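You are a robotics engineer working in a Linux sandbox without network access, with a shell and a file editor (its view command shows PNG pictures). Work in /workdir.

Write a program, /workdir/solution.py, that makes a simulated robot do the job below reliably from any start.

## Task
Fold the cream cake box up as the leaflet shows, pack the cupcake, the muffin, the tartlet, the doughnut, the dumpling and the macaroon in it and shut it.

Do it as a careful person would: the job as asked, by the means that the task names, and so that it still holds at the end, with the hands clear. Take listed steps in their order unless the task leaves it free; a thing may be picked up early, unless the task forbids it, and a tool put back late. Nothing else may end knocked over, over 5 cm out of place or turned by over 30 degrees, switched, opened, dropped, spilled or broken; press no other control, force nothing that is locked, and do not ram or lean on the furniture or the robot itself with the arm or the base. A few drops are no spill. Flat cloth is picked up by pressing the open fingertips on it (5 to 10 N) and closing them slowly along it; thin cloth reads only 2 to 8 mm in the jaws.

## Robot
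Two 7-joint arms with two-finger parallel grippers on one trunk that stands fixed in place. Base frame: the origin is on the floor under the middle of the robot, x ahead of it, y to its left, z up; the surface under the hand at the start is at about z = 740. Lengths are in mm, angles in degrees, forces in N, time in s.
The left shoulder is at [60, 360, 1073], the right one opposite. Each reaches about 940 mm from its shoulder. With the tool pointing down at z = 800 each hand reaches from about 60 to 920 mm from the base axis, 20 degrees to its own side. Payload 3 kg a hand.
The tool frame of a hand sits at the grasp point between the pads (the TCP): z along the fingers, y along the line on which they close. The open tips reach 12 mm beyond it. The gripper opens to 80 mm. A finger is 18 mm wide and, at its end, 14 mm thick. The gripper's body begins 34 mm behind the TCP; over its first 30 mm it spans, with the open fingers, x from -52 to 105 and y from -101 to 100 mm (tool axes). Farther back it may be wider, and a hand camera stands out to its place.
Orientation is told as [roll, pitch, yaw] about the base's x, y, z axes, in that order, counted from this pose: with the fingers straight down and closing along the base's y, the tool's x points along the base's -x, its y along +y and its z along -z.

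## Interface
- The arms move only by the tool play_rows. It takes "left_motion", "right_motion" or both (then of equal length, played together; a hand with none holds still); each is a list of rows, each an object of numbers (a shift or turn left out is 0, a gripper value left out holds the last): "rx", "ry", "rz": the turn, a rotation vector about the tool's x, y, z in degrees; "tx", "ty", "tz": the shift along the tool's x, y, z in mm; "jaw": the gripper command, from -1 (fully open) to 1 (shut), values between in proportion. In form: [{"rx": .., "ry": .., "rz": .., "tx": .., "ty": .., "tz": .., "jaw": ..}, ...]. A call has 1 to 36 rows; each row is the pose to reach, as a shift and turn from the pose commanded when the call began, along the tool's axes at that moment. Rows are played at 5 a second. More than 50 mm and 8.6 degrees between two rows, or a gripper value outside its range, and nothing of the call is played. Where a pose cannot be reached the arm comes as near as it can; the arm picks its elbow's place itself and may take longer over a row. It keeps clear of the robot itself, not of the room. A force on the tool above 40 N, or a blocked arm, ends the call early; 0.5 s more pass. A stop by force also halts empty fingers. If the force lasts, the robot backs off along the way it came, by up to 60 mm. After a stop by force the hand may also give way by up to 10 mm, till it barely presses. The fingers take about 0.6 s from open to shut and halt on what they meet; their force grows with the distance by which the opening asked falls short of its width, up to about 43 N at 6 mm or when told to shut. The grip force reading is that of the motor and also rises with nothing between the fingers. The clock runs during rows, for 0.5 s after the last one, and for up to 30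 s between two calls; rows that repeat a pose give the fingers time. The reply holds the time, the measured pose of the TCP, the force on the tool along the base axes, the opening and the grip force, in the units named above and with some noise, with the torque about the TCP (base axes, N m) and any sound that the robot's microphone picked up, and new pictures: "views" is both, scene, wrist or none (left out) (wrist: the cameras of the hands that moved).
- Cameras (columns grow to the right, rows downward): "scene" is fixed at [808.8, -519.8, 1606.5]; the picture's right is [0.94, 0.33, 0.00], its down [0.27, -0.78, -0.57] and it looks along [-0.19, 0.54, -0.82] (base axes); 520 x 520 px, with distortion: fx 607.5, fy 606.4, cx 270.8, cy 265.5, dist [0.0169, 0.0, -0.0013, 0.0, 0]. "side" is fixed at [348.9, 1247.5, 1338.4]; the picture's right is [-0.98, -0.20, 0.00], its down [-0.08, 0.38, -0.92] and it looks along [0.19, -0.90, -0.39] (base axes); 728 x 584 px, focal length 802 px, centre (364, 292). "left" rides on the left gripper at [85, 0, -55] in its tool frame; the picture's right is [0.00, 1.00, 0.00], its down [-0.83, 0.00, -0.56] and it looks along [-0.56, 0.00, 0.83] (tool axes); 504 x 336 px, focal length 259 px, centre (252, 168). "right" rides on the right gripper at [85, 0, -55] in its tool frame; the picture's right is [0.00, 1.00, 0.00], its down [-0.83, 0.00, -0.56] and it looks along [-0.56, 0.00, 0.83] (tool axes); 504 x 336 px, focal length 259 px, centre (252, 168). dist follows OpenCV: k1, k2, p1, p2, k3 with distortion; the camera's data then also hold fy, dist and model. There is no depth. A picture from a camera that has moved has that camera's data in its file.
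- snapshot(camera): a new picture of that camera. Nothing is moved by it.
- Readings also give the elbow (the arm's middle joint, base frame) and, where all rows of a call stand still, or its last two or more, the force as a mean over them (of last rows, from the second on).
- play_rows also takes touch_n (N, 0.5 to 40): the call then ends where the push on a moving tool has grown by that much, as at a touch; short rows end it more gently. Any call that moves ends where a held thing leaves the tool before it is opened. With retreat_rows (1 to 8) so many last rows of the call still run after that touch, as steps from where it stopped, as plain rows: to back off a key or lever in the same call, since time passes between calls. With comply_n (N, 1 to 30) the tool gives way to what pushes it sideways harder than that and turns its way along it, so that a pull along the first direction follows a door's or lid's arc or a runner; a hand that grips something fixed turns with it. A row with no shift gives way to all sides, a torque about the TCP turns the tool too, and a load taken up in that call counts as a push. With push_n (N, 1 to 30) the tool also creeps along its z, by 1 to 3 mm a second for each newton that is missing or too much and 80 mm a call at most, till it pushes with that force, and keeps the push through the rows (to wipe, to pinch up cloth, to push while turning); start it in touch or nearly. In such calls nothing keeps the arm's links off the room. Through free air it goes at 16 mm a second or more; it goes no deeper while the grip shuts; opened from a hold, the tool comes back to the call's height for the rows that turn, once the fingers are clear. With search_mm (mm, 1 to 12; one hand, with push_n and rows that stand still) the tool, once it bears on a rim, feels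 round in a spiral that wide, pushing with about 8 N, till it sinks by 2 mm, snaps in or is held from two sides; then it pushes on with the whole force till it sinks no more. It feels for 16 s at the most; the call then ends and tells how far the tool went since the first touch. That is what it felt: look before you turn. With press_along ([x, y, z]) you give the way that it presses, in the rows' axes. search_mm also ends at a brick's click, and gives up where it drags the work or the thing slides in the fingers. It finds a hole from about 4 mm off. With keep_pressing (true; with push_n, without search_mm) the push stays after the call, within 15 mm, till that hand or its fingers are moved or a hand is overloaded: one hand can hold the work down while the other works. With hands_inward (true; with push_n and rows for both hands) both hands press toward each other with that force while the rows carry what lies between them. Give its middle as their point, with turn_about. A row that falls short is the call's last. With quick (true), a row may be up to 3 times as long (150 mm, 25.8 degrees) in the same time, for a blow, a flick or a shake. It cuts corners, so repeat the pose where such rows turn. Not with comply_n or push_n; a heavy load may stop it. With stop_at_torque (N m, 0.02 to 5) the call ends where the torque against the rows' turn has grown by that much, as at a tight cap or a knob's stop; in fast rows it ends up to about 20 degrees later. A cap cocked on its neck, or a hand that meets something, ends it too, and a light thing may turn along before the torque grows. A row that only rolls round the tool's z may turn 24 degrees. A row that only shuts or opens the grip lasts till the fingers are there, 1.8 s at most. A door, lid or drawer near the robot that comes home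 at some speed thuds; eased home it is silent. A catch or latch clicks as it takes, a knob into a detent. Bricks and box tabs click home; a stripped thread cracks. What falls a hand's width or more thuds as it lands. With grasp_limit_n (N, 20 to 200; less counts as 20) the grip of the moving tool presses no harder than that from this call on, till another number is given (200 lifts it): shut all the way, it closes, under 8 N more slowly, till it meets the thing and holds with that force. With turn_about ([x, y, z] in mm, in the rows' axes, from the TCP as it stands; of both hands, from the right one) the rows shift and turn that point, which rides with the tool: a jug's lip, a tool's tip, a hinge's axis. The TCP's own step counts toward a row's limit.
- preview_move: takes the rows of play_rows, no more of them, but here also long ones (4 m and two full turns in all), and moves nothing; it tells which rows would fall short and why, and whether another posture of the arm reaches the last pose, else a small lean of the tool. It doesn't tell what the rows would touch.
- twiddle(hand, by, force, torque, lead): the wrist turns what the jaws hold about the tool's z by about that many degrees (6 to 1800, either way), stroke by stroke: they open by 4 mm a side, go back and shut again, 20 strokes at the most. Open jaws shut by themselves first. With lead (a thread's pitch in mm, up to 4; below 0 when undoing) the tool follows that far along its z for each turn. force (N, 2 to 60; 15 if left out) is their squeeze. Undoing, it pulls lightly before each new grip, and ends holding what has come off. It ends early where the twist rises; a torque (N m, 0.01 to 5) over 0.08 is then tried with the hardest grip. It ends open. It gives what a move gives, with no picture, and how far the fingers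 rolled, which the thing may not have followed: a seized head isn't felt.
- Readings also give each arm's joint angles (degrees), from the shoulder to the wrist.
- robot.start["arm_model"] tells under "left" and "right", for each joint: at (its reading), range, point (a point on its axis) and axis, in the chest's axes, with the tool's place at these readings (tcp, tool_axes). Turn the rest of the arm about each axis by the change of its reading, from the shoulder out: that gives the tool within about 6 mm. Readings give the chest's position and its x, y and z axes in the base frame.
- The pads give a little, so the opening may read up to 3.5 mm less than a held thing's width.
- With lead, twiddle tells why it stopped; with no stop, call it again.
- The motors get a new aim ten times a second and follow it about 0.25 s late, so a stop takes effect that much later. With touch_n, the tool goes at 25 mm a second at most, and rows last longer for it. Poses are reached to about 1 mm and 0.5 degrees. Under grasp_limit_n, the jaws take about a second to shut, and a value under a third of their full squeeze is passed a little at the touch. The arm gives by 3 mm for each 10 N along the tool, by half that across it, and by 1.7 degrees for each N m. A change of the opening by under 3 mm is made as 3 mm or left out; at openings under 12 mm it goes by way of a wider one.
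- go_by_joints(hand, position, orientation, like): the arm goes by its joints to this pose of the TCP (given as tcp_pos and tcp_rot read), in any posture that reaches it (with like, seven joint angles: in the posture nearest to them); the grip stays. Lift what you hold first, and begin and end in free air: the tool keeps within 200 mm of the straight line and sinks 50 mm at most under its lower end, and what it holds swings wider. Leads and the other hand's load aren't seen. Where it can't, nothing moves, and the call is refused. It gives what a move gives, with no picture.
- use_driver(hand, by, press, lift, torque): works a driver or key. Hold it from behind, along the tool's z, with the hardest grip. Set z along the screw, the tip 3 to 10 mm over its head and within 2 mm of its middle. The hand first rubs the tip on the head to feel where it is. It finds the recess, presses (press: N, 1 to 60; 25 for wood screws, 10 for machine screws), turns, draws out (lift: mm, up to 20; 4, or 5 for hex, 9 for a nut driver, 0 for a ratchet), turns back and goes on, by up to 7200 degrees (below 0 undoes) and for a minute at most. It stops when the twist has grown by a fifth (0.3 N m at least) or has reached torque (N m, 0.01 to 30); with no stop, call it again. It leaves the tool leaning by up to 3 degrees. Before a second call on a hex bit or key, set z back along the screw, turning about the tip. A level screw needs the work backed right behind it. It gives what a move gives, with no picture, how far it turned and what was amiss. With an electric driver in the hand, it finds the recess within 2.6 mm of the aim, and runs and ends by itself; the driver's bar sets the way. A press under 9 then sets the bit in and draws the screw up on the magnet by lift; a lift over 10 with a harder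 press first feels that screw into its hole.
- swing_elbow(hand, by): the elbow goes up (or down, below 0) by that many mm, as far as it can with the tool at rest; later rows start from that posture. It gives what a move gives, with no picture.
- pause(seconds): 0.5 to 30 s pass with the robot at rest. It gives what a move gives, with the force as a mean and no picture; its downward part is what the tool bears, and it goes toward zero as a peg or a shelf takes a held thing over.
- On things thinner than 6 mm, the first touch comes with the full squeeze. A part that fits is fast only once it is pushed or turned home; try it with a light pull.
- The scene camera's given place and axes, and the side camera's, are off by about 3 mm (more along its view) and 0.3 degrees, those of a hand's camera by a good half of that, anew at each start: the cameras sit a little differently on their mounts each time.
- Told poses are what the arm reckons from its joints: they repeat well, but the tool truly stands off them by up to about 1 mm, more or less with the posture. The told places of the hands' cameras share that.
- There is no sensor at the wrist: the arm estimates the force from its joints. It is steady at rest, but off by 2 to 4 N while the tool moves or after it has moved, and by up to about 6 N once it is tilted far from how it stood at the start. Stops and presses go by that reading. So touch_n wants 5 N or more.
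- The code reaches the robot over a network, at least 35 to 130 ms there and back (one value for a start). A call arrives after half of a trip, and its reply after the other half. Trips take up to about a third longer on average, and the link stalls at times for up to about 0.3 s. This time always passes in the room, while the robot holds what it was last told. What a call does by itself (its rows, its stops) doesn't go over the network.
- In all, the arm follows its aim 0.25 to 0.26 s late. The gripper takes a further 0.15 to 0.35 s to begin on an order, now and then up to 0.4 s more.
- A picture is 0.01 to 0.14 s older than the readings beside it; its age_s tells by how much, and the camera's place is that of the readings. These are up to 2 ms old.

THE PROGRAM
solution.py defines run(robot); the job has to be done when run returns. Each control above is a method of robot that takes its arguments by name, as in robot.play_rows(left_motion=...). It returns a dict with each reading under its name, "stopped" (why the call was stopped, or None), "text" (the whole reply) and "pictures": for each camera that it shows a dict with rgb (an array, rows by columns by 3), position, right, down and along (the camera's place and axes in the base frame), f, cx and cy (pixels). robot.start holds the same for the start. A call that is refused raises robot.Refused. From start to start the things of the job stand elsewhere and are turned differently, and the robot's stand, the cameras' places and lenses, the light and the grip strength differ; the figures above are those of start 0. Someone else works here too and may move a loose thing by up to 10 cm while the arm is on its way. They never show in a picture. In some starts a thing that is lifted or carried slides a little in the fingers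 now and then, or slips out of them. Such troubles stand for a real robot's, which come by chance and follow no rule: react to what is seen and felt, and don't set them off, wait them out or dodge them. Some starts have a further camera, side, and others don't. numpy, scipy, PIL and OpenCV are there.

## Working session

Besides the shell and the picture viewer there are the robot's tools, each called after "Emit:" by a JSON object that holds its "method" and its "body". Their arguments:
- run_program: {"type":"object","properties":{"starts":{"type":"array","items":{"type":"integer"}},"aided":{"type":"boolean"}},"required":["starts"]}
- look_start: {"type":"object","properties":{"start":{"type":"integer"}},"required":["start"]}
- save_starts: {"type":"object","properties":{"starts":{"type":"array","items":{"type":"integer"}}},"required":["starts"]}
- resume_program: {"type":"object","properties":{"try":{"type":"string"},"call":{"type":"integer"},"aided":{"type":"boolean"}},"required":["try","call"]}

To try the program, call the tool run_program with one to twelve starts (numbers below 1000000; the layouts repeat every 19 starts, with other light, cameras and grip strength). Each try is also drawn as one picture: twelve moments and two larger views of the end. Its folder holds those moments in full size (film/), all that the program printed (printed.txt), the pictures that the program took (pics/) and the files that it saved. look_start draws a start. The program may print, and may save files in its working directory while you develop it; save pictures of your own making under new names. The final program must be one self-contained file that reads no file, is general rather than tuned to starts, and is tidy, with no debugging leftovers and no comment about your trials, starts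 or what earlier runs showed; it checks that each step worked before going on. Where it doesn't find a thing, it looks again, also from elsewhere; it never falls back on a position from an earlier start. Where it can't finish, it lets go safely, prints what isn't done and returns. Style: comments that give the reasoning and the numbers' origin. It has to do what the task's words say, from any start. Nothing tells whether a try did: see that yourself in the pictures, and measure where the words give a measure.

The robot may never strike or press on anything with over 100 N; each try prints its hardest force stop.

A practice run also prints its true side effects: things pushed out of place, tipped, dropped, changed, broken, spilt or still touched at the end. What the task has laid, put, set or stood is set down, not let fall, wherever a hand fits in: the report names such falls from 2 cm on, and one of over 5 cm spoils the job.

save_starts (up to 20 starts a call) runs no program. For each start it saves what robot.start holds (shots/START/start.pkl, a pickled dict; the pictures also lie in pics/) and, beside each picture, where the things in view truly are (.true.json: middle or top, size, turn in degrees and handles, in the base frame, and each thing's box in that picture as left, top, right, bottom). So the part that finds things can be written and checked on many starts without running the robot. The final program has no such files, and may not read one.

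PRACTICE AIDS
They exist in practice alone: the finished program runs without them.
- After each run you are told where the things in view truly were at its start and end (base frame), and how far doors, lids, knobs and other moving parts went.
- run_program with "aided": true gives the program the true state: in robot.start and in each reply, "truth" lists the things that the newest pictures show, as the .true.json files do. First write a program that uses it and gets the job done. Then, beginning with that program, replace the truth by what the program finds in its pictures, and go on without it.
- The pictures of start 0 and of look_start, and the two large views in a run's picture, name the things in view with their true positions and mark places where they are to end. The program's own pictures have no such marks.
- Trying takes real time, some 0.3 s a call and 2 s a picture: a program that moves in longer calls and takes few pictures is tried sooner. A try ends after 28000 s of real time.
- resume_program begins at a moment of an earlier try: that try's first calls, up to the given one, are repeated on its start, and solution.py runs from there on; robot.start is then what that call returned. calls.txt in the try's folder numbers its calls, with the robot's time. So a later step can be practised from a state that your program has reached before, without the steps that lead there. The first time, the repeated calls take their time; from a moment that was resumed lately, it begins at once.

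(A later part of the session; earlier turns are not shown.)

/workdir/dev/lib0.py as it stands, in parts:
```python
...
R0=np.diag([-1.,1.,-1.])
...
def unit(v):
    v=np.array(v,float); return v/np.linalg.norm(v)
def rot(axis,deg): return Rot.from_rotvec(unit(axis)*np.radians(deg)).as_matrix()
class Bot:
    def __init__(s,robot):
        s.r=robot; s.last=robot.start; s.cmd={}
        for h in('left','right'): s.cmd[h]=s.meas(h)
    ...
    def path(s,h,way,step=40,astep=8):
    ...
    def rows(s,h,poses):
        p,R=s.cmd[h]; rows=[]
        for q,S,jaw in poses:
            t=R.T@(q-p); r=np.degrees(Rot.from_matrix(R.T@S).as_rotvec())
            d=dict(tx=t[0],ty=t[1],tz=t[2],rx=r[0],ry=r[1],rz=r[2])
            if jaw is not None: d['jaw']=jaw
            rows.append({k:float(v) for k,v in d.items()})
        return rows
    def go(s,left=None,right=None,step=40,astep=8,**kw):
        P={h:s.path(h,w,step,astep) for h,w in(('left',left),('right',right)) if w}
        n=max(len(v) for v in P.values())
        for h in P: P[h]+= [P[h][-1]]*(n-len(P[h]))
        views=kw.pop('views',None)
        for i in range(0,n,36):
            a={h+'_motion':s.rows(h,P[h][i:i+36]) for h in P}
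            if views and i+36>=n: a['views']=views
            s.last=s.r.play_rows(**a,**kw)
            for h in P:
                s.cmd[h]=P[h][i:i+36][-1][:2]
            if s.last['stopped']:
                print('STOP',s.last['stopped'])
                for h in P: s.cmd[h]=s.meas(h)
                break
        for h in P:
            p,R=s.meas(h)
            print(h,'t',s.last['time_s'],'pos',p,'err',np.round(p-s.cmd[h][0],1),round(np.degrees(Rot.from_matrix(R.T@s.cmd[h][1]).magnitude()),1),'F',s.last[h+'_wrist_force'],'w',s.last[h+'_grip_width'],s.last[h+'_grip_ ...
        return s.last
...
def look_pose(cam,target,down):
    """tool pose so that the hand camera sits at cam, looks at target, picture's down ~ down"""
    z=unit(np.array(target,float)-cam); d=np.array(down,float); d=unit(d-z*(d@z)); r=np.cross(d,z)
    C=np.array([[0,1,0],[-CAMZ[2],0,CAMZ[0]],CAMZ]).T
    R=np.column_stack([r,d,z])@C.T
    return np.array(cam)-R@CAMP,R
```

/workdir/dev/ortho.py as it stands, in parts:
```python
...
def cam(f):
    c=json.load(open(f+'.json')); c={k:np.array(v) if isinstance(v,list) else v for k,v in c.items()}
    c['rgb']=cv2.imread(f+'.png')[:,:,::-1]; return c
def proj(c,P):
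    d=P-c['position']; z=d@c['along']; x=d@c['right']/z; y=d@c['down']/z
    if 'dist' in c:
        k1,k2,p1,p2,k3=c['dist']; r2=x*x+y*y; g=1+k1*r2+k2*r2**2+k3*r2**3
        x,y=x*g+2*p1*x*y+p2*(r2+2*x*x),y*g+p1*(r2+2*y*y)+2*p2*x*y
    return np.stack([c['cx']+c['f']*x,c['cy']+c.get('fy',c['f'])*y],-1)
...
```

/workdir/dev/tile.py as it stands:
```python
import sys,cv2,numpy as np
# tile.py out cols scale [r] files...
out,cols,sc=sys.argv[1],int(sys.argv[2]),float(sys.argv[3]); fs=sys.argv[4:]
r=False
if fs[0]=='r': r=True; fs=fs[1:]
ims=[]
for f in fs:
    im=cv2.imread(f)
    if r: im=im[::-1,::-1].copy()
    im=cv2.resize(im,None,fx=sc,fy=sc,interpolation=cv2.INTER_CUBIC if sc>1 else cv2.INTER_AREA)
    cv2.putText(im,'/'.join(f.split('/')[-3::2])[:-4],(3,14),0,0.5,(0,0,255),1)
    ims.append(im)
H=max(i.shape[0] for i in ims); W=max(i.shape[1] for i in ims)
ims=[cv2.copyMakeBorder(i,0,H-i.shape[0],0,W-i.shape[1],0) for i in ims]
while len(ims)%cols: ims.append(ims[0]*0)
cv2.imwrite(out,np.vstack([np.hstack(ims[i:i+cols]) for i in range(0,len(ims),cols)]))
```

View /workdir/dev/a.png

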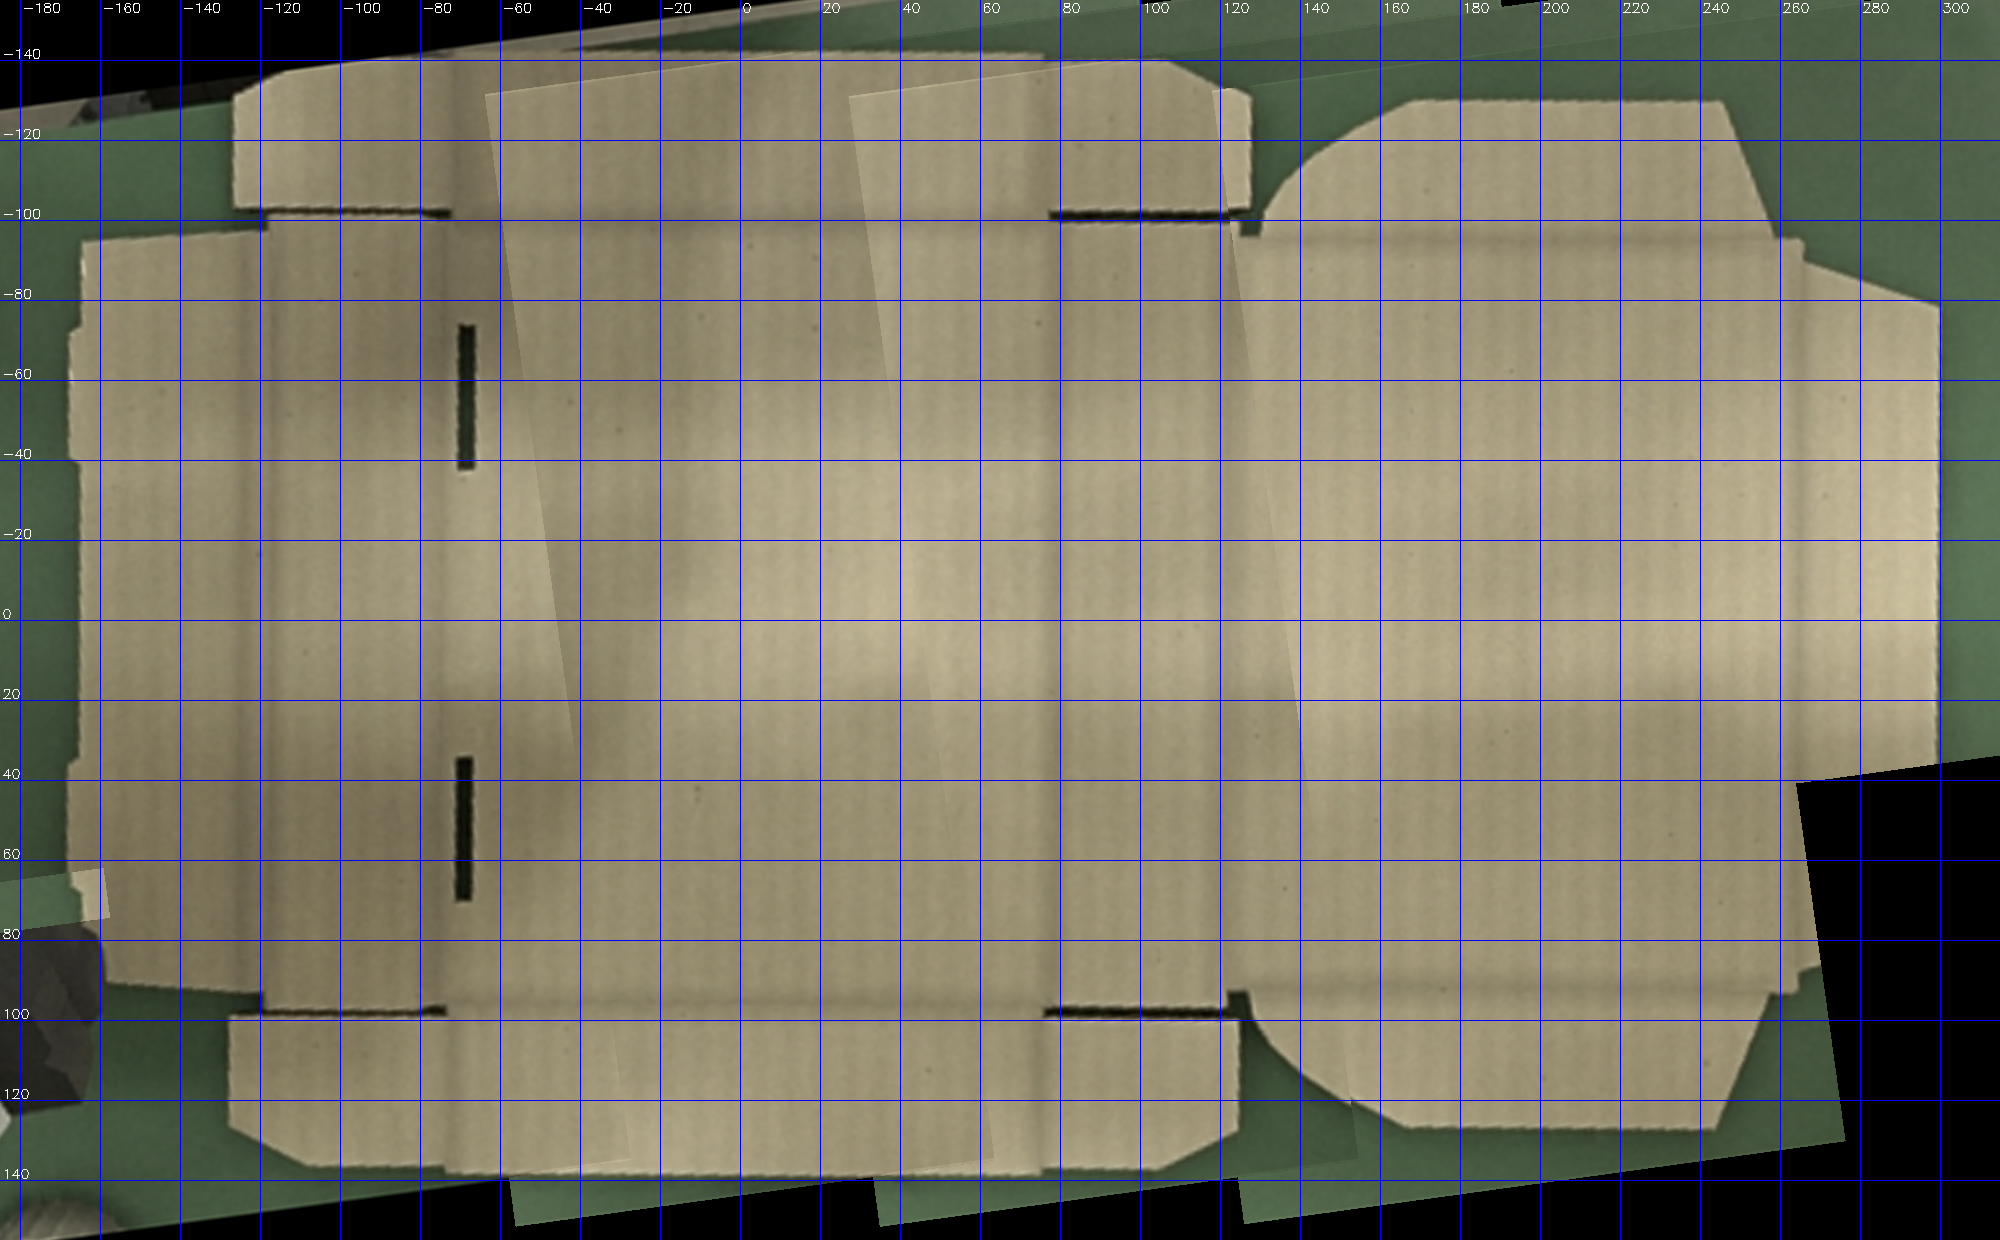

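```bash
cd /workdir
cat >> dev/lib0.py <<'E'
def frame(z,x):
    z=unit(z); x=np.array(x,float); x=unit(x-z*(x@z)); return np.column_stack([x,np.cross(z,x),z])
def ang(r):
    T={t['name'][15:]:t for t in r['truth'] if t['name'].startswith('cream')} if isinstance(r.get('truth'),list) else {t['name'][15:]:t for t in r['truth']['things'] if t['name'].startswith('cream')}
    print('   ANG',{k:v['now'] for k,v in T.items() if 'now' in v and abs(v['now'])>0.5},'box',[T['']['centre'],T['']['yaw'],T['']['tilt']] if '' in T else None,'seen',len(T))
    return T
E
cat > dev/e2.py <<'E'
def run(robot):
    b=Bot(robot)
    print(type(robot.start['truth']))
    ang(robot.start)
    P=np.array([500,60,950.])
    p,R=look_pose(P+[0,-330,60],P+[0,0,60],[0,0,1])
    r=b.go(left=[(P,R0,1)],right=[(p,R,-1)],views='both')
    p,R=look_pose(P+[0,-140,-20],P+[0,0,-20],[0,0,1])
    r=b.go(right=[(p,R,-1)],views='wrist')
    p,R=look_pose(P+[0,-330,60],P+[0,0,60],[0,0,1])
    r=b.go(right=[(p,R,-1)])
    r=b.go(left=[(P,rot([0,0,1],-90)@R0,1)])
    robot.snapshot(camera='right'); robot.snapshot(camera='side')
    p,R=look_pose(P+[0,-140,-20],P+[0,0,-20],[0,0,1])
    r=b.go(right=[(p,R,-1)],views='wrist')
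    r=b.go(left=[(P,rot([0,0,1],-90)@R0,0.2)]*5)
    s=robot.snapshot(camera='right'); print(s.keys(), s['text'])
E
cat dev/lib0.py dev/e2.py > solution.py
```

```text
(no output)
```

Emit:
{"method": "run_program", "body": {"starts": [4], "aided": true}}

```text
start 4: the program ran to its end; ended at 15 s after 9 calls; force stops 1, the hardest at 53 N; side effects: none; picture: runs/003_start4/film.png
truly, at the start (base frame, mm): cream cake box middle [584.0, 150.0, 741.0], turned 0.0 degrees; cupcake middle [466.0, -120.0, 754.0], turned 124.0 degrees; cream cake box inside top [584.0, 152.0, 743.0], turned 0.0 degrees; muffin middle [565.0, -83.0, 755.0], turned 15.0 degrees; tartlet middle [477.0, -211.0, 752.0], turned -88.0 degrees; doughnut middle [648.0, -83.0, 754.0], turned 21.0 degrees; dumpling middle [593.0, -291.0, 755.0], turned -113.0 degrees; macaroon middle [612.0, -189.0, 755.0], turned -29.0 degrees; cream cake box left side middle [463.0, 151.0, 741.0], turned to 0.0 degrees (shut 90.0, open 0.0); cream cake box back wall middle [584.0, 249.0, 741.0], turned to -0.0 degrees (shut 90.0, open 0.0); cream cake box left back ear middle [464.0, 249.0, 741.0], turned to 0.0 degrees (shut 90.0, open 0.0); cream cake box front wall middle [583.0, 52.0, 741.0], turned to -0.0 degrees (shut 90.0, open 0.0); cream cake box left front ear middle [463.0, 51.0, 741.0], turned to -0.0 degrees (shut 90.0, open 0.0); cream cake box wall top middle [583.0, 27.0, 741.0], turned to -0.0 degrees (shut 90.0, open 0.0); cream cake box right side middle [704.0, 150.0, 741.0], turned to 0.0 degrees (shut 90.0, open 0.0); cream cake box inner wall middle [583.0, 3.0, 741.0], turned to 0.0 degrees (shut 90.0, open 0.0)
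truly, at the end (base frame, mm): cream cake box middle [584.0, 150.0, 741.0], turned 0.0 degrees; cupcake middle [466.0, -120.0, 754.0], turned 124.0 degrees; cream cake box inside top [584.0, 152.0, 743.0], turned 0.0 degrees; muffin middle [565.0, -83.0, 755.0], turned 15.0 degrees; tartlet middle [477.0, -211.0, 752.0], turned -88.0 degrees; doughnut middle [648.0, -83.0, 754.0], turned 21.0 degrees; dumpling middle [593.0, -291.0, 755.0], turned -113.0 degrees; macaroon middle [612.0, -189.0, 755.0], turned -29.0 degrees; cream cake box left front ear middle [463.0, 51.0, 741.0], turned to -0.0 degrees (shut 90.0, open 0.0); cream cake box front wall middle [583.0, 52.0, 741.0], turned to -0.0 degrees (shut 90.0, open 0.0); cream cake box left side middle [463.0, 151.0, 741.0], turned to 0.0 degrees (shut 90.0, open 0.0); cream cake box wall top middle [583.0, 27.0, 741.0], turned to -0.0 degrees (shut 90.0, open 0.0); cream cake box inner wall middle [583.0, 3.0, 741.0], turned to 0.0 degrees (shut 90.0, open 0.0); cream cake box left back ear middle [464.0, 249.0, 741.0], turned to 0.0 degrees (shut 90.0, open 0.0); cream cake box back wall middle [584.0, 249.0, 741.0], turned to -0.0 degrees (shut 90.0, open 0.0); cream cake box right front ear middle [704.0, 49.0, 741.0], turned to -0.0 degrees (shut 90.0, open 0.0)
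truly, parts that move: cream cake box left side turns from 90 (shut) to 0 (open) degrees: 0 at the start, 0 to 0 on the way, 0 at the end; cream cake box back wall turns from 90 (shut) to 0 (open) degrees: -0 at the start, -0 to -0 on the way, -0 at the end; cream cake box left back ear turns from 90 (shut) to 0 (open) degrees: 0 at the start, 0 to 0 on the way, 0 at the end; cream cake box front wall turns from 90 (shut) to 0 (open) degrees: -0 at the start, -0 to -0 on the way, -0 at the end; cream cake box left front ear turns from 90 (shut) to 0 (open) degrees: -0 at the start, -0 to -0 on the way, -0 at the end; cream cake box wall top turns from 90 (shut) to 0 (open) degrees: -0 at the start, -0 to -0 on the way, -0 at the end; cream cake box right side turns from 90 (shut) to 0 (open) degrees: 0 at the start, 0 to 0 on the way, 0 at the end; cream cake box inner wall turns from 90 (shut) to 0 (open) degrees: 0 at the start, 0 to 0 on the way, 0 at the end
<class 'list'>
   ANG {} box [[584.0, 150.0, 741.0], 0.0, 0] seen 10
left t 3.3 pos [499.7  60.1 949.8] err [-0.3  0.1 -0.2] 0.2 F [-0.6, 0.0, 0.1] w 0.0 23.3 q [22.3, 7.0, 12.0, 129.4, -2.1, 44.0, 36.0]
right t 3.3 pos [ 499.9 -177.1 1049.9] err [-0.1 -0.3  0.4] 0.4 F [-0.1, -2.7, -0.1] w 79.9 0.0 q [49.1, -13.9, -40.9, 142.4, 59.9, 56.2, -120.6]
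STOP stopped in row 6 (right hand): the force on the tool passed its limit at 53 N (the readings are from after the stop) (hand on the other arm); the commanded pose is now the measured one
right t 5.3 pos [505.3 -12.4 980.8] err [0. 0. 0.] 0.0 F [-1.2, -1.5, -2.2] w 79.9 0.1 q [57.4, 7.1, -30.0, 133.5, 89.7, 51.2, -130.7]
right t 7.1 pos [ 499.4 -179.8 1051.4] err [-0.6 -3.   1.9] 0.5 F [-2.3, -1.2, -1.0] w 79.9 0.0 q [44.7, -13.6, -37.0, 142.4, 60.1, 57.1, -120.6]
left t 10.1 pos [501.4  75.1 939.5] err [  1.4  15.1 -10.5] 1.8 F [-0.7, -1.2, -0.2] w 0.0 23.7 q [15.0, 7.2, 17.6, 131.0, -1.1, 42.3, -55.7]
right t 12.7 pos [501.6   9.3 971.6] err [ 1.6 -3.9  2.1] 0.4 F [-2.0, -0.6, -0.8] w 79.9 0.0 q [57.8, 9.2, -27.0, 131.7, 90.0, 48.0, -129.0]
left t 14.7 pos [501.4  74.9 939.8] err [  1.4  14.9 -10.2] 2.0 F [-1.3, -0.9, -0.3] w 32.0 0.1 q [15.0, 7.2, 17.6, 131.0, -1.1, 42.3, -55.4]
dict_keys(['stopped', 'text', 'taken', 'truth', 'pictures']) taken
```

```bash
cd /workdir; ls runs; ls runs/*start4/pics | grep png
```

```text
002_start5
003_start4
000_left.png
000_right.png
000_scene.png
000_side.png
001_left.png
001_right.png
001_scene.png
002_right.png
006_right.png
007_side.png
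008_right.png
010_right.png
```

```bash
cd /workdir; P=runs/003_start4/pics; python3 dev/tile.py dev/a.png 2 1.6 r $P/001_right.png $P/006_right.png $P/008_right.png $P/010_right.png; python3 dev/tile.py dev/b.png 2 1.3 $P/001_scene.png $P/007_side.png
```

```text
(no output)
```

View /workdir/dev/a.png

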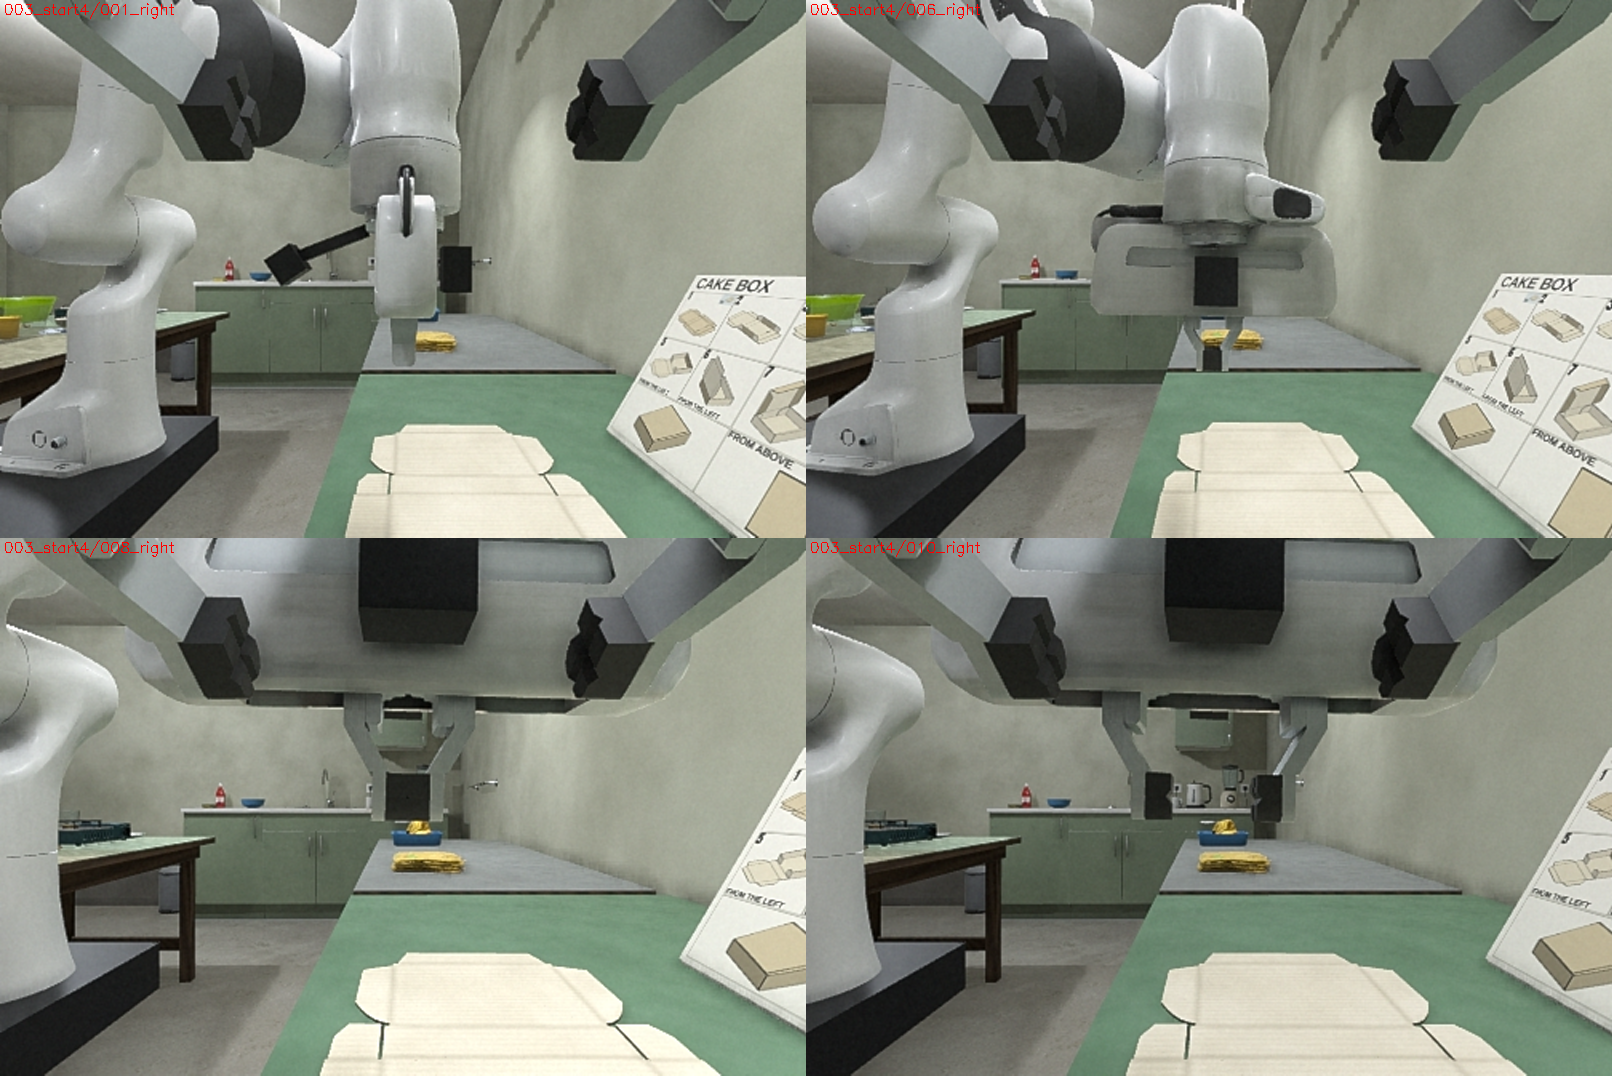

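View /workdir/dev/b.png

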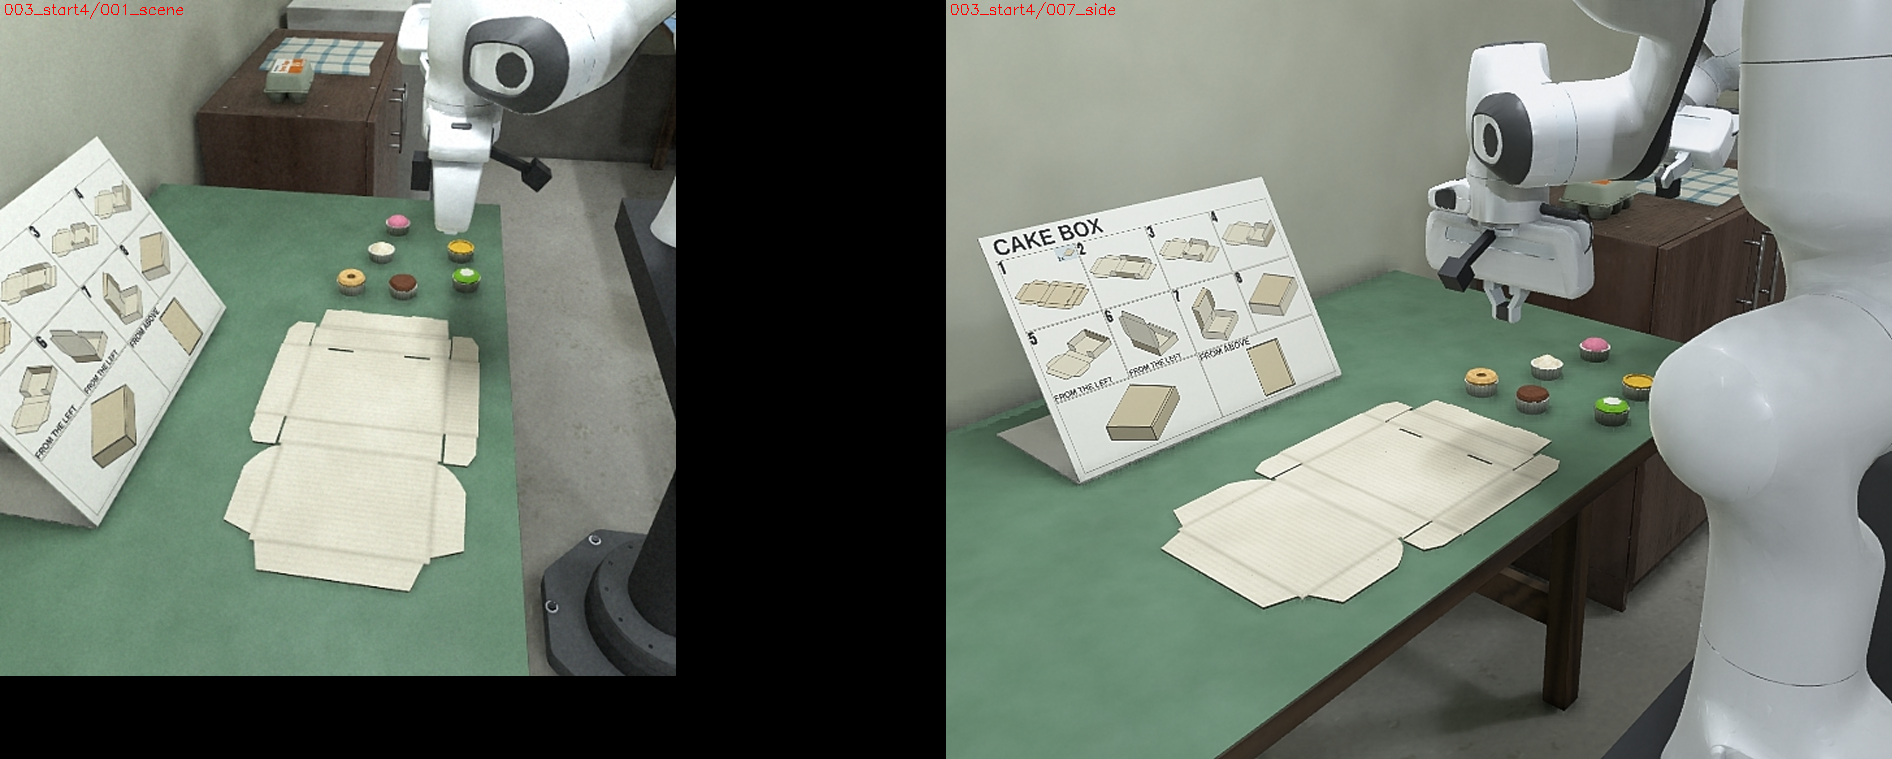

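```bash
cd /workdir
cat > dev/kin.py <<'E'
import numpy as np,pickle
from scipy.spatial.transform import Rotation as Rot
class Arm:
    def __init__(s,start,h):
        m=start['arm_model'][h]; s.at=np.radians(m['at']); s.rng=np.radians(m['range'])
        C=np.array(start['chest axes']).T; c=np.array(start['chest position'])
        s.pt=np.array(m['point'])@C.T+c; s.ax=np.array(m['axis'])@C.T; s.ax/=np.linalg.norm(s.ax,axis=1)[:,None]
        s.tcp=C@m['tcp']+c; s.R=C@np.array(m['tool_axes']).T
    def fk(s,q):
        R=np.eye(3); t=np.zeros(3); P=[];A=[]
        Rs=Rot.from_rotvec(s.ax*(q-s.at)[:,None]).as_matrix()
        for i in range(7):
            P.append(R@s.pt[i]+t); A.append(R@s.ax[i])
            t=t+R@(s.pt[i]-Rs[i]@s.pt[i]); R=R@Rs[i]
        return R@s.tcp+t,R@s.R,np.array(P),np.array(A)
    def ik(s,p,R,q=None,it=60):
        q=(s.at if q is None else q).copy()
        for _ in range(it):
            t,S,P,A=s.fk(q); e=np.r_[(p-t)/300,Rot.from_matrix(R@S.T).as_rotvec()]
            n=np.linalg.norm(e)
            if n<2e-4: break
            J=np.vstack([np.cross(A,t-P).T/300,A.T])
            e=e*min(1,0.25/n)
            lo=s.rng[:,0]+0.03; hi=s.rng[:,1]-0.03
            w=np.ones(7)
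            for k in range(2):
                Jw=J*w; d=w*(Jw.T@np.linalg.solve(Jw@Jw.T+1e-3*np.eye(6),e))
                bad=((q+d<lo)|(q+d>hi))
                if not bad.any(): break
                w[bad]=0.01
            q=np.clip(q+d,lo,hi)
        return q,n
    def spheres(s,q,w=0):
        t,R,P,A=s.fk(q); H=hand_spheres(w); out=[np.c_[H[:,:3]@R.T+t,H[:,3]]]
        W=P[5]; E=P[3]; a=t-207*R[:,2]
        L=[np.r_[W+A[5]*k,55] for k in(-35,0,35)]+[np.r_[(W+a)/2,52]]+[np.r_[W+(E-W)*k,62] for k in np.linspace(0.15,1,8)]
        return np.vstack(out+[np.array(L)])
def hand_spheres(w=0):
    L=[]
    for sg in(-1,1):
        L+=[(0,sg*(w/2+7),3,12),(0,sg*(w/2+13),-12,12),(0,sg*(w/2+18),-27,13)]
    for y in np.linspace(-82,82,9):
        r=21+9*(1-(y/82)**2)
        for z in(-34-r+3,-72,-108+r): L.append((0,y,z,r))
    L+=[(-36,0,-60,24),(90,0,-62,22),(65,0,-75,10),(45,0,-86,10),(-25,60,-128,26),(0,-70,-112,14),(0,-90,-105,12)]
    L+=[(0,0,z,46) for z in np.linspace(-130,-240,5)]
    return np.array(L,float)
def gap(A,B):
    d=np.linalg.norm(A[:,None,:3]-B[None,:,:3],axis=2)-A[:,3][:,None]-B[:,3][None]
    i,j=np.unravel_index(d.argmin(),d.shape); return d[i,j],i,j
E
cat > dev/e3.py <<'E'
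def run(robot):
    b=Bot(robot)
    T=ang(robot.start); c=np.array(T['']['centre'][:2]+[740.]); Q=rot([0,0,1],T['']['yaw'])
    B=lambda u,v,z: c+Q@[u,v,z]
    Rr=Q@frame([-0.2,0.2,-1],[0,-1,0])
    Rr=Q@frame([0,0,-1],[-0.3,-1,0])
    Rl=Q@R0
    b.go(left=[(B(-170,20,150),Rl,1)],right=[(B(70,-80,150),Rr,1)])
    b.go(left=[(B(-156,20,30),Rl,1)],right=[(B(70,-30,30),Rr,1)])
    r=b.go(right=[(B(70,-30,0),Rr,1)],step=5,touch_n=6); print(r['text'].split('\n')[0])
    b.go(right=[(B(70,-30,10),Rr,1)]*3)
    r=b.go(left=[(B(-156,20,0),Rl,1)],step=5,touch_n=6)
    b.go(left=[(B(-156,20,12.5),Rl,1)]*3)
    r=b.go(left=[(B(-149,20,12.5),Rl,1)],step=2,views='both'); ang(r)
    def arc(a,L=41):
        a=np.radians(a); return B(-99-9-L*np.cos(a),20,12.5+min(L*np.sin(a),25))
    for a0,a1 in((0,10),(10,30),(30,60)):
        r=b.go(left=[(arc(a),Rl,1) for a in np.linspace(a0,a1,6)[1:]],views='both'); ang(r)
    r=b.go(left=[(B(-108,20,35),Rl,1)],step=5,views='both'); ang(r)
    r=b.go(left=[(B(-150,20,35),Rl,1)],step=5,views='both'); ang(r)
    robot.pause(seconds=10); ang(robot.snapshot(camera='scene'))
    r=b.go(left=[(B(-84,20,35),Rl,1)],step=5,views='both'); ang(r)
    r=b.go(left=[(B(-150,20,35),Rl,1)],step=5,views='both'); ang(r)
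    robot.pause(seconds=10); ang(robot.snapshot(camera='scene'))
E
python3 - <<'E'
import sys; sys.path.insert(0,'dev')
from lib0 import *; from kin import *
st=pickle.load(open('shots/4/start.pkl','rb'))
L,R=Arm(st,'left'),Arm(st,'right')
c=np.array([584,150,740.])
ql,e=L.ik(c+[-84,20,35],R0); qr,e2=R.ik(c+[70,-30,10],frame([0,0,-1],[-0.3,-1,0]))
print(np.degrees(ql).round(),np.degrees(qr).round(),e,e2,gap(L.spheres(ql),R.spheres(qr)))
E
cat dev/lib0.py dev/e3.py > solution.py
```

```text
[ 18.  24.   4. 140.  -6.  16.  28.] [ 29.  67.  17.  62. -19.  54. -26.] 6.120350100935003e-05 1.770250663221494e-05 (np.float64(2.550648134828535), np.int64(33), np.int64(32))
```

```bash
cd /workdir; sed -i 's/Rr=Q@frame(\[0,0,-1\],\[-0.3,-1,0\])/Rr=Q@frame([-0.2,0.1,-1],[-0.1,-1,0])/; s/B(70,-30,0)/B(75,-30,0)/; s/B(70,-30,30)/B(75,-30,35)/; s/B(70,-30,10)/B(75,-30,12.5)/' dev/e3.py; python3 - <<'E'
import sys; sys.path.insert(0,'dev')
from lib0 import *; from kin import *
st=pickle.load(open('shots/4/start.pkl','rb'))
L,R=Arm(st,'left'),Arm(st,'right')
c=np.array([584,150,740.])
ql,e=L.ik(c+[-84,20,35],R0); qr,e2=R.ik(c+[75,-30,12],frame([-0.2,0.1,-1],[-0.1,-1,0]))
print(np.degrees(ql).round(),np.degrees(qr).round(),e,e2,gap(L.spheres(ql),R.spheres(qr)))
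E
cat dev/lib0.py dev/e3.py > solution.py
```

```text
[ 18.  24.   4. 140.  -6.  16.  28.] [ 28.  75.  18.  47.  -7.  66. -47.] 6.120350100935003e-05 8.582126566707642e-05 (np.float64(27.78350658718591), np.int64(33), np.int64(30))
```

Emit:
{"method": "run_program", "body": {"starts": [4], "aided": true}}

```text
start 4: the program ran to its end; ended at 48 s after 18 calls; force stops 1, the hardest at 40 N; side effects: order box is still touched; picture: runs/004_start4/film.png
truly, at the start (base frame, mm): cream cake box middle [584.0, 150.0, 741.0], turned 0.0 degrees; cupcake middle [466.0, -120.0, 754.0], turned 124.0 degrees; cream cake box inside top [584.0, 152.0, 743.0], turned 0.0 degrees; muffin middle [565.0, -83.0, 755.0], turned 15.0 degrees; tartlet middle [477.0, -211.0, 752.0], turned -88.0 degrees; doughnut middle [648.0, -83.0, 754.0], turned 21.0 degrees; dumpling middle [593.0, -291.0, 755.0], turned -113.0 degrees; macaroon middle [612.0, -189.0, 755.0], turned -29.0 degrees; cream cake box left side middle [463.0, 151.0, 741.0], turned to 0.0 degrees (shut 90.0, open 0.0); cream cake box back wall middle [584.0, 249.0, 741.0], turned to -0.0 degrees (shut 90.0, open 0.0); cream cake box left back ear middle [464.0, 249.0, 741.0], turned to 0.0 degrees (shut 90.0, open 0.0); cream cake box front wall middle [583.0, 52.0, 741.0], turned to -0.0 degrees (shut 90.0, open 0.0); cream cake box left front ear middle [463.0, 51.0, 741.0], turned to -0.0 degrees (shut 90.0, open 0.0); cream cake box wall top middle [583.0, 27.0, 741.0], turned to -0.0 degrees (shut 90.0, open 0.0); cream cake box right side middle [704.0, 150.0, 741.0], turned to 0.0 degrees (shut 90.0, open 0.0); cream cake box inner wall middle [583.0, 3.0, 741.0], turned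 to 0.0 degrees (shut 90.0, open 0.0)
truly, at the end (base frame, mm): cream cake box middle [585.0, 151.0, 741.0], turned 0.0 degrees; cupcake middle [466.0, -120.0, 754.0], turned 124.0 degrees; cream cake box inside top [585.0, 153.0, 743.0], turned 0.0 degrees; muffin middle [565.0, -83.0, 755.0], turned 15.0 degrees; tartlet middle [477.0, -211.0, 752.0], turned -88.0 degrees; doughnut middle [648.0, -83.0, 754.0], turned 21.0 degrees; dumpling middle [593.0, -291.0, 755.0], turned -113.0 degrees; macaroon middle [612.0, -189.0, 755.0], turned -29.0 degrees; cream cake box left side middle [464.0, 152.0, 742.0], turned to 0.6 degrees (shut 90.0, open 0.0); cream cake box right side middle [706.0, 150.0, 742.0], turned to 0.8 degrees (shut 90.0, open 0.0); cream cake box right front ear middle [705.0, 50.0, 742.0], turned to 0.0 degrees (shut 90.0, open 0.0); cream cake box left back ear middle [465.0, 249.0, 742.0], turned to 0.0 degrees (shut 90.0, open 0.0); cream cake box front wall middle [584.0, 53.0, 742.0], turned to 0.0 degrees (shut 90.0, open 0.0); cream cake box wall top middle [584.0, 28.0, 742.0], turned to -0.0 degrees (shut 90.0, open 0.0); cream cake box left front ear middle [464.0, 51.0, 742.0], turned to -0.0 degrees (shut 90.0, open 0.0); cream cake box right back ear middle [706.0, 248.0, 742.0], turned to 0.0 degrees (shut 90.0, open 0.0)
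truly, parts that move: cream cake box left side turns from 90 (shut) to 0 (open) degrees: 0 at the start, 0 to 0.6 on the way, 0.6 at the end; cream cake box back wall turns from 90 (shut) to 0 (open) degrees: -0 at the start, -0 to -0 on the way, -0 at the end; cream cake box left back ear turns from 90 (shut) to 0 (open) degrees: 0 at the start, 0 to 0 on the way, 0 at the end; cream cake box front wall turns from 90 (shut) to 0 (open) degrees: -0 at the start, -0 to -0 on the way, 0 at the end; cream cake box left front ear turns from 90 (shut) to 0 (open) degrees: -0 at the start, -0 to -0 on the way, -0 at the end; cream cake box wall top turns from 90 (shut) to 0 (open) degrees: -0 at the start, -0 to -0 on the way, -0 at the end; cream cake box right side turns from 90 (shut) to 0 (open) degrees: 0 at the start, 0 to 0.8 on the way, 0.8 at the end; cream cake box inner wall turns from 90 (shut) to 0 (open) degrees: 0 at the start, 0 to 0 on the way, 0 at the end
 t 7.2 pos [659.2 120.5 756.9] err [0.2 0.5 4.4] 0.2 F [-2.8, -2.5, 9.5] w 0.0 23.3 q [28.6, 73.9, 16.1, 46.9, -5.0, 66.2, -47.4]
STOP stopped in row 5 (left hand): the force on the tool passed its limit at 40 N (the readings are from after the stop); the commanded pose is now the measured one
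left t 8.7 pos [426.5 169.8 752.5] err [0. 0. 0.] 0.0 F [-2.5, -0.3, 0.0] w 9.9 0.1 q [22.2, 23.1, 3.0, 150.3, -10.2, 6.7, 35.0]
left t 9.9 pos [428.5 170.4 752.6] err [0.5 0.4 0.1] 0.0 F [-2.0, 0.3, 0.6] w 0.0 0.1 q [21.9, 23.2, 3.1, 150.0, -10.1, 6.9, 34.9]
left t 11.2 pos [434.7 170.7 752.7] err [-0.3  0.7  0.2] 0.1 F [-3.5, 0.5, -1.0] w 0.0 0.1 q [21.3, 23.6, 3.3, 149.1, -10.0, 7.6, 34.3]
   ANG {} box [[585.0, 151.0, 742.0], 0.0, 0] seen 10
left t 12.8 pos [435.9 170.  759.8] err [0.3 0.  0.2] 0.0 F [-1.8, -0.7, -0.5] w 0.0 0.2 q [20.9, 22.3, 3.8, 149.3, -9.7, 8.5, 34.1]
   ANG {'left side': 0.6, 'right side': 0.8} box [[585.0, 151.0, 741.0], 0.0, 0] seen 10
left t 14.4 pos [440.9 170.  772.7] err [ 0.4  0.  -0.3] 0.0 F [-0.5, 0.1, -0.6] w 0.0 0.1 q [19.7, 20.1, 4.9, 149.2, -9.0, 10.8, 33.2]
   ANG {'left side': 0.6, 'right side': 0.8} box [[585.0, 151.0, 741.0], 0.0, 0] seen 10
left t 16.0 pos [455.4 170.1 777.2] err [-0.1  0.1 -0.3] 0.0 F [-1.2, -0.7, -0.6] w 0.0 0.0 q [18.6, 20.4, 5.4, 147.1, -8.5, 12.8, 31.9]
   ANG {'left side': 0.6, 'right side': 0.8} box [[585.0, 151.0, 741.0], 0.0, 0] seen 10
left t 17.6 pos [475.9 170.3 774.9] err [-0.1  0.3 -0.1] 0.0 F [-1.5, -1.1, -0.8] w 0.0 0.1 q [17.6, 22.4, 5.4, 143.6, -8.3, 14.3, 30.6]
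   ANG {'left side': 0.6, 'right side': 0.8} box [[585.0, 151.0, 741.0], 0.0, 0] seen 10
left t 20.0 pos [434.8 169.9 775.6] err [ 0.8 -0.1  0.6] 0.1 F [-0.8, -0.6, -0.7] w 0.0 0.2 q [20.1, 19.1, 4.9, 150.4, -8.8, 10.6, 33.4]
   ANG {'left side': 0.6, 'right side': 0.8} box [[585.0, 151.0, 741.0], 0.0, 0] seen 10
   ANG {'left side': 0.6, 'right side': 0.8} box [[585.0, 151.0, 741.0], 0.0, 0] seen 10
left t 34.0 pos [500.8 169.6 775. ] err [ 0.8 -0.4  0. ] 0.0 F [-1.4, -1.2, -0.8] w 0.0 0.0 q [16.7, 24.4, 5.4, 139.4, -7.8, 16.5, 29.0]
   ANG {'left side': 0.6, 'right side': 0.8} box [[585.0, 151.0, 741.0], 0.0, 0] seen 10
left t 37.4 pos [434.2 169.6 774.9] err [ 0.2 -0.4 -0.1] 0.1 F [-1.1, -0.8, -0.6] w 0.0 0.1 q [20.5, 19.2, 4.7, 150.4, -8.6, 10.5, 33.3]
   ANG {'left side': 0.6, 'right side': 0.8} box [[585.0, 151.0, 741.0], 0.0, 0] seen 10
   ANG {'left side': 0.6, 'right side': 0.8} box [[585.0, 151.0, 741.0], 0.0, 0] seen 10
```

```bash
cd /workdir; ls runs
```

```text
002_start5
003_start4
004_start4
```

```bash
cd /workdir; cat runs/004_start4/printed.txt | head -12; ls runs/004_start4/pics | grep png | tr '\n' ' '; cat runs/004_start4/calls.txt | head -12
```

```text
   ANG {} box [[584.0, 150.0, 741.0], 0.0, 0] seen 10
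left t 2.8 pos [413.4 170.3 890.6] err [-0.6  0.3  0.6] 0.1 F [-0.6, -0.7, 0.6] w 0.0 23.4 q [18.8, -4.8, 9.7, 156.0, 1.6, 28.6, 27.1]
right t 2.8 pos [653.6  69.7 891. ] err [-0.4 -0.3  1. ] 0.3 F [-0.9, -1.2, 0.4] w 0.0 24.2 q [21.4, 50.5, 18.0, 70.0, -3.1, 67.6, -48.8]
left t 4.3 pos [427.5 170.1 769.7] err [-0.5  0.1 -0.3] 0.1 F [-0.8, 0.3, 0.6] w 0.0 23.0 q [20.8, 19.7, 4.4, 151.3, -9.4, 9.2, 34.4]
right t 4.3 pos [658.5 120.2 774.9] err [-0.5  0.2 -0.1] 0.2 F [0.4, -0.3, 0.8] w 0.0 23.3 q [28.2, 71.2, 16.4, 49.3, -4.9, 66.8, -47.1]
STOP stopped in row 6 (right hand): the force on the tool changed by as much as was asked; the commanded pose now lies on the row's line, as far along as the tool got
right t 6.0 pos [658.9 120.3 758.1] err [0. 0. 0.] 0.0 F [0.6, -1.6, 1.4] w 0.0 23.4 q [28.6, 73.7, 16.2, 47.1, -5.0, 66.4, -47.4]
time_s: 6.0
right t 7.2 pos [659.2 120.5 756.9] err [0.2 0.5 4.4] 0.2 F [-2.8, -2.5, 9.5] w 0.0 23.3 q [28.6, 73.9, 16.1, 46.9, -5.0, 66.2, -47.4]
STOP stopped in row 5 (left hand): the force on the tool passed its limit at 40 N (the readings are from after the stop); the commanded pose is now the measured one
left t 8.7 pos [426.5 169.8 752.5] err [0. 0. 0.] 0.0 F [-2.5, -0.3, 0.0] w 9.9 0.1 q [22.2, 23.1, 3.0, 150.3, -10.2, 6.7, 35.0]
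left t 9.9 pos [428.5 170.4 752.6] err [0.5 0.4 0.1] 0.0 F [-2.0, 0.3, 0.6] w 0.0 0.1 q [21.9, 23.2, 3.1, 150.0, -10.1, 6.9, 34.9]
000_left.png 000_right.png 000_scene.png 000_side.png 008_left.png 008_scene.png 009_left.png 009_scene.png 010_left.png 010_scene.png 011_left.png 011_scene.png 012_left.png 012_scene.png 013_left.png 013_scene.png 016_scene.png 017_left.png 017_scene.png 018_left.png 018_scene.png 021_scene.png 1 2.8 s play_rows
2 4.3 s play_rows
3 6.0 s play_rows
4 7.2 s play_rows
5 8.7 s play_rows
6 9.9 s play_rows
7 11.2 s play_rows
8 12.8 s play_rows
9 14.4 s play_rows
10 16.0 s play_rows
11 17.6 s play_rows
12 20.0 s play_rows
```

```bash
cd /workdir
python3 - <<'E'
s=open('dev/lib0.py').read()
s=s.replace("""print(h,'t',s.last['time_s'],'pos',p,'err',np.round(p-s.cmd[h][0],1),round(np.degrees(Rot.from_matrix(R.T@s.cmd[h][1]).magnitude()),1),'F',s.last[h+'_wrist_force'],'w',s.last[h+'_grip_width'],s.last[h+'_grip_force'],'q',s.last[h+'_joint angles'])""",
"""if s.verbose: print(h[0],s.last['time_s'],np.round(s.loc(p),1),'e',np.round(p-s.cmd[h][0],1),round(np.degrees(Rot.from_matrix(R.T@s.cmd[h][1]).magnitude()),1),'F',s.last[h+'_wrist_force'],'w',s.last[h+'_grip_width'])""")
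s=s.replace("s.r=robot;","s.verbose=True; s.loc=lambda p:p; s.r=robot;")
open('dev/lib0.py','w').write(s)
E
cat > dev/e3.py <<'E'
def run(robot):
    b=Bot(robot)
    c=np.array([584,150,740.]); Q=np.eye(3)
    B=lambda u,v,z: c+Q@[u,v,z]
    b.loc=lambda p:Q.T@(p-c)
    Rr=Q@frame([-0.2,0.1,-1],[-0.1,-1,0])
    Rl=Q@R0
    b.go(right=[(B(75,-30,8),Rr,1)]*2,step=2)
    v=-10
    for ov in (2,4,6):
        b.go(left=[(B(-156,v,25),Rl,1)],step=10)
        b.go(left=[(B(-156,v,12.7),Rl,1)],step=3)
        r=b.go(left=[(B(-150+ov,v,12.7),Rl,1)],step=1,views='wrist'); ang(r)
        def arc(a,L=42-ov):
            a=np.radians(a); return B(-99-9-L*np.cos(a),v,12.7+min(L*np.sin(a),25))
        for a0,a1 in((0,8),(8,25)):
            r=b.go(left=[(arc(a),Rl,1) for a in np.linspace(a0,a1,6)[1:]],views='wrist'); T=ang(r)
        if T['left side']['now']>10: break
    r=b.go(left=[(arc(a),Rl,1) for a in np.linspace(25,60,6)[1:]],views='wrist'); T=ang(r)
    r=b.go(left=[(B(-108,v,35),Rl,1)],step=5,views='both'); ang(r)
    r=b.go(left=[(B(-150,v,35),Rl,1)],step=5,views='wrist'); ang(r)
    robot.pause(seconds=10); ang(robot.snapshot(camera='left'))
    r=b.go(left=[(B(-84,v,35),Rl,1)],step=5,views='wrist'); ang(r)
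    r=b.go(left=[(B(-150,v,35),Rl,1)],step=5,views='wrist'); ang(r)
    robot.pause(seconds=10); ang(robot.snapshot(camera='left'))
E
cat dev/lib0.py dev/e3.py > solution.py
```

```text
(no output)
```

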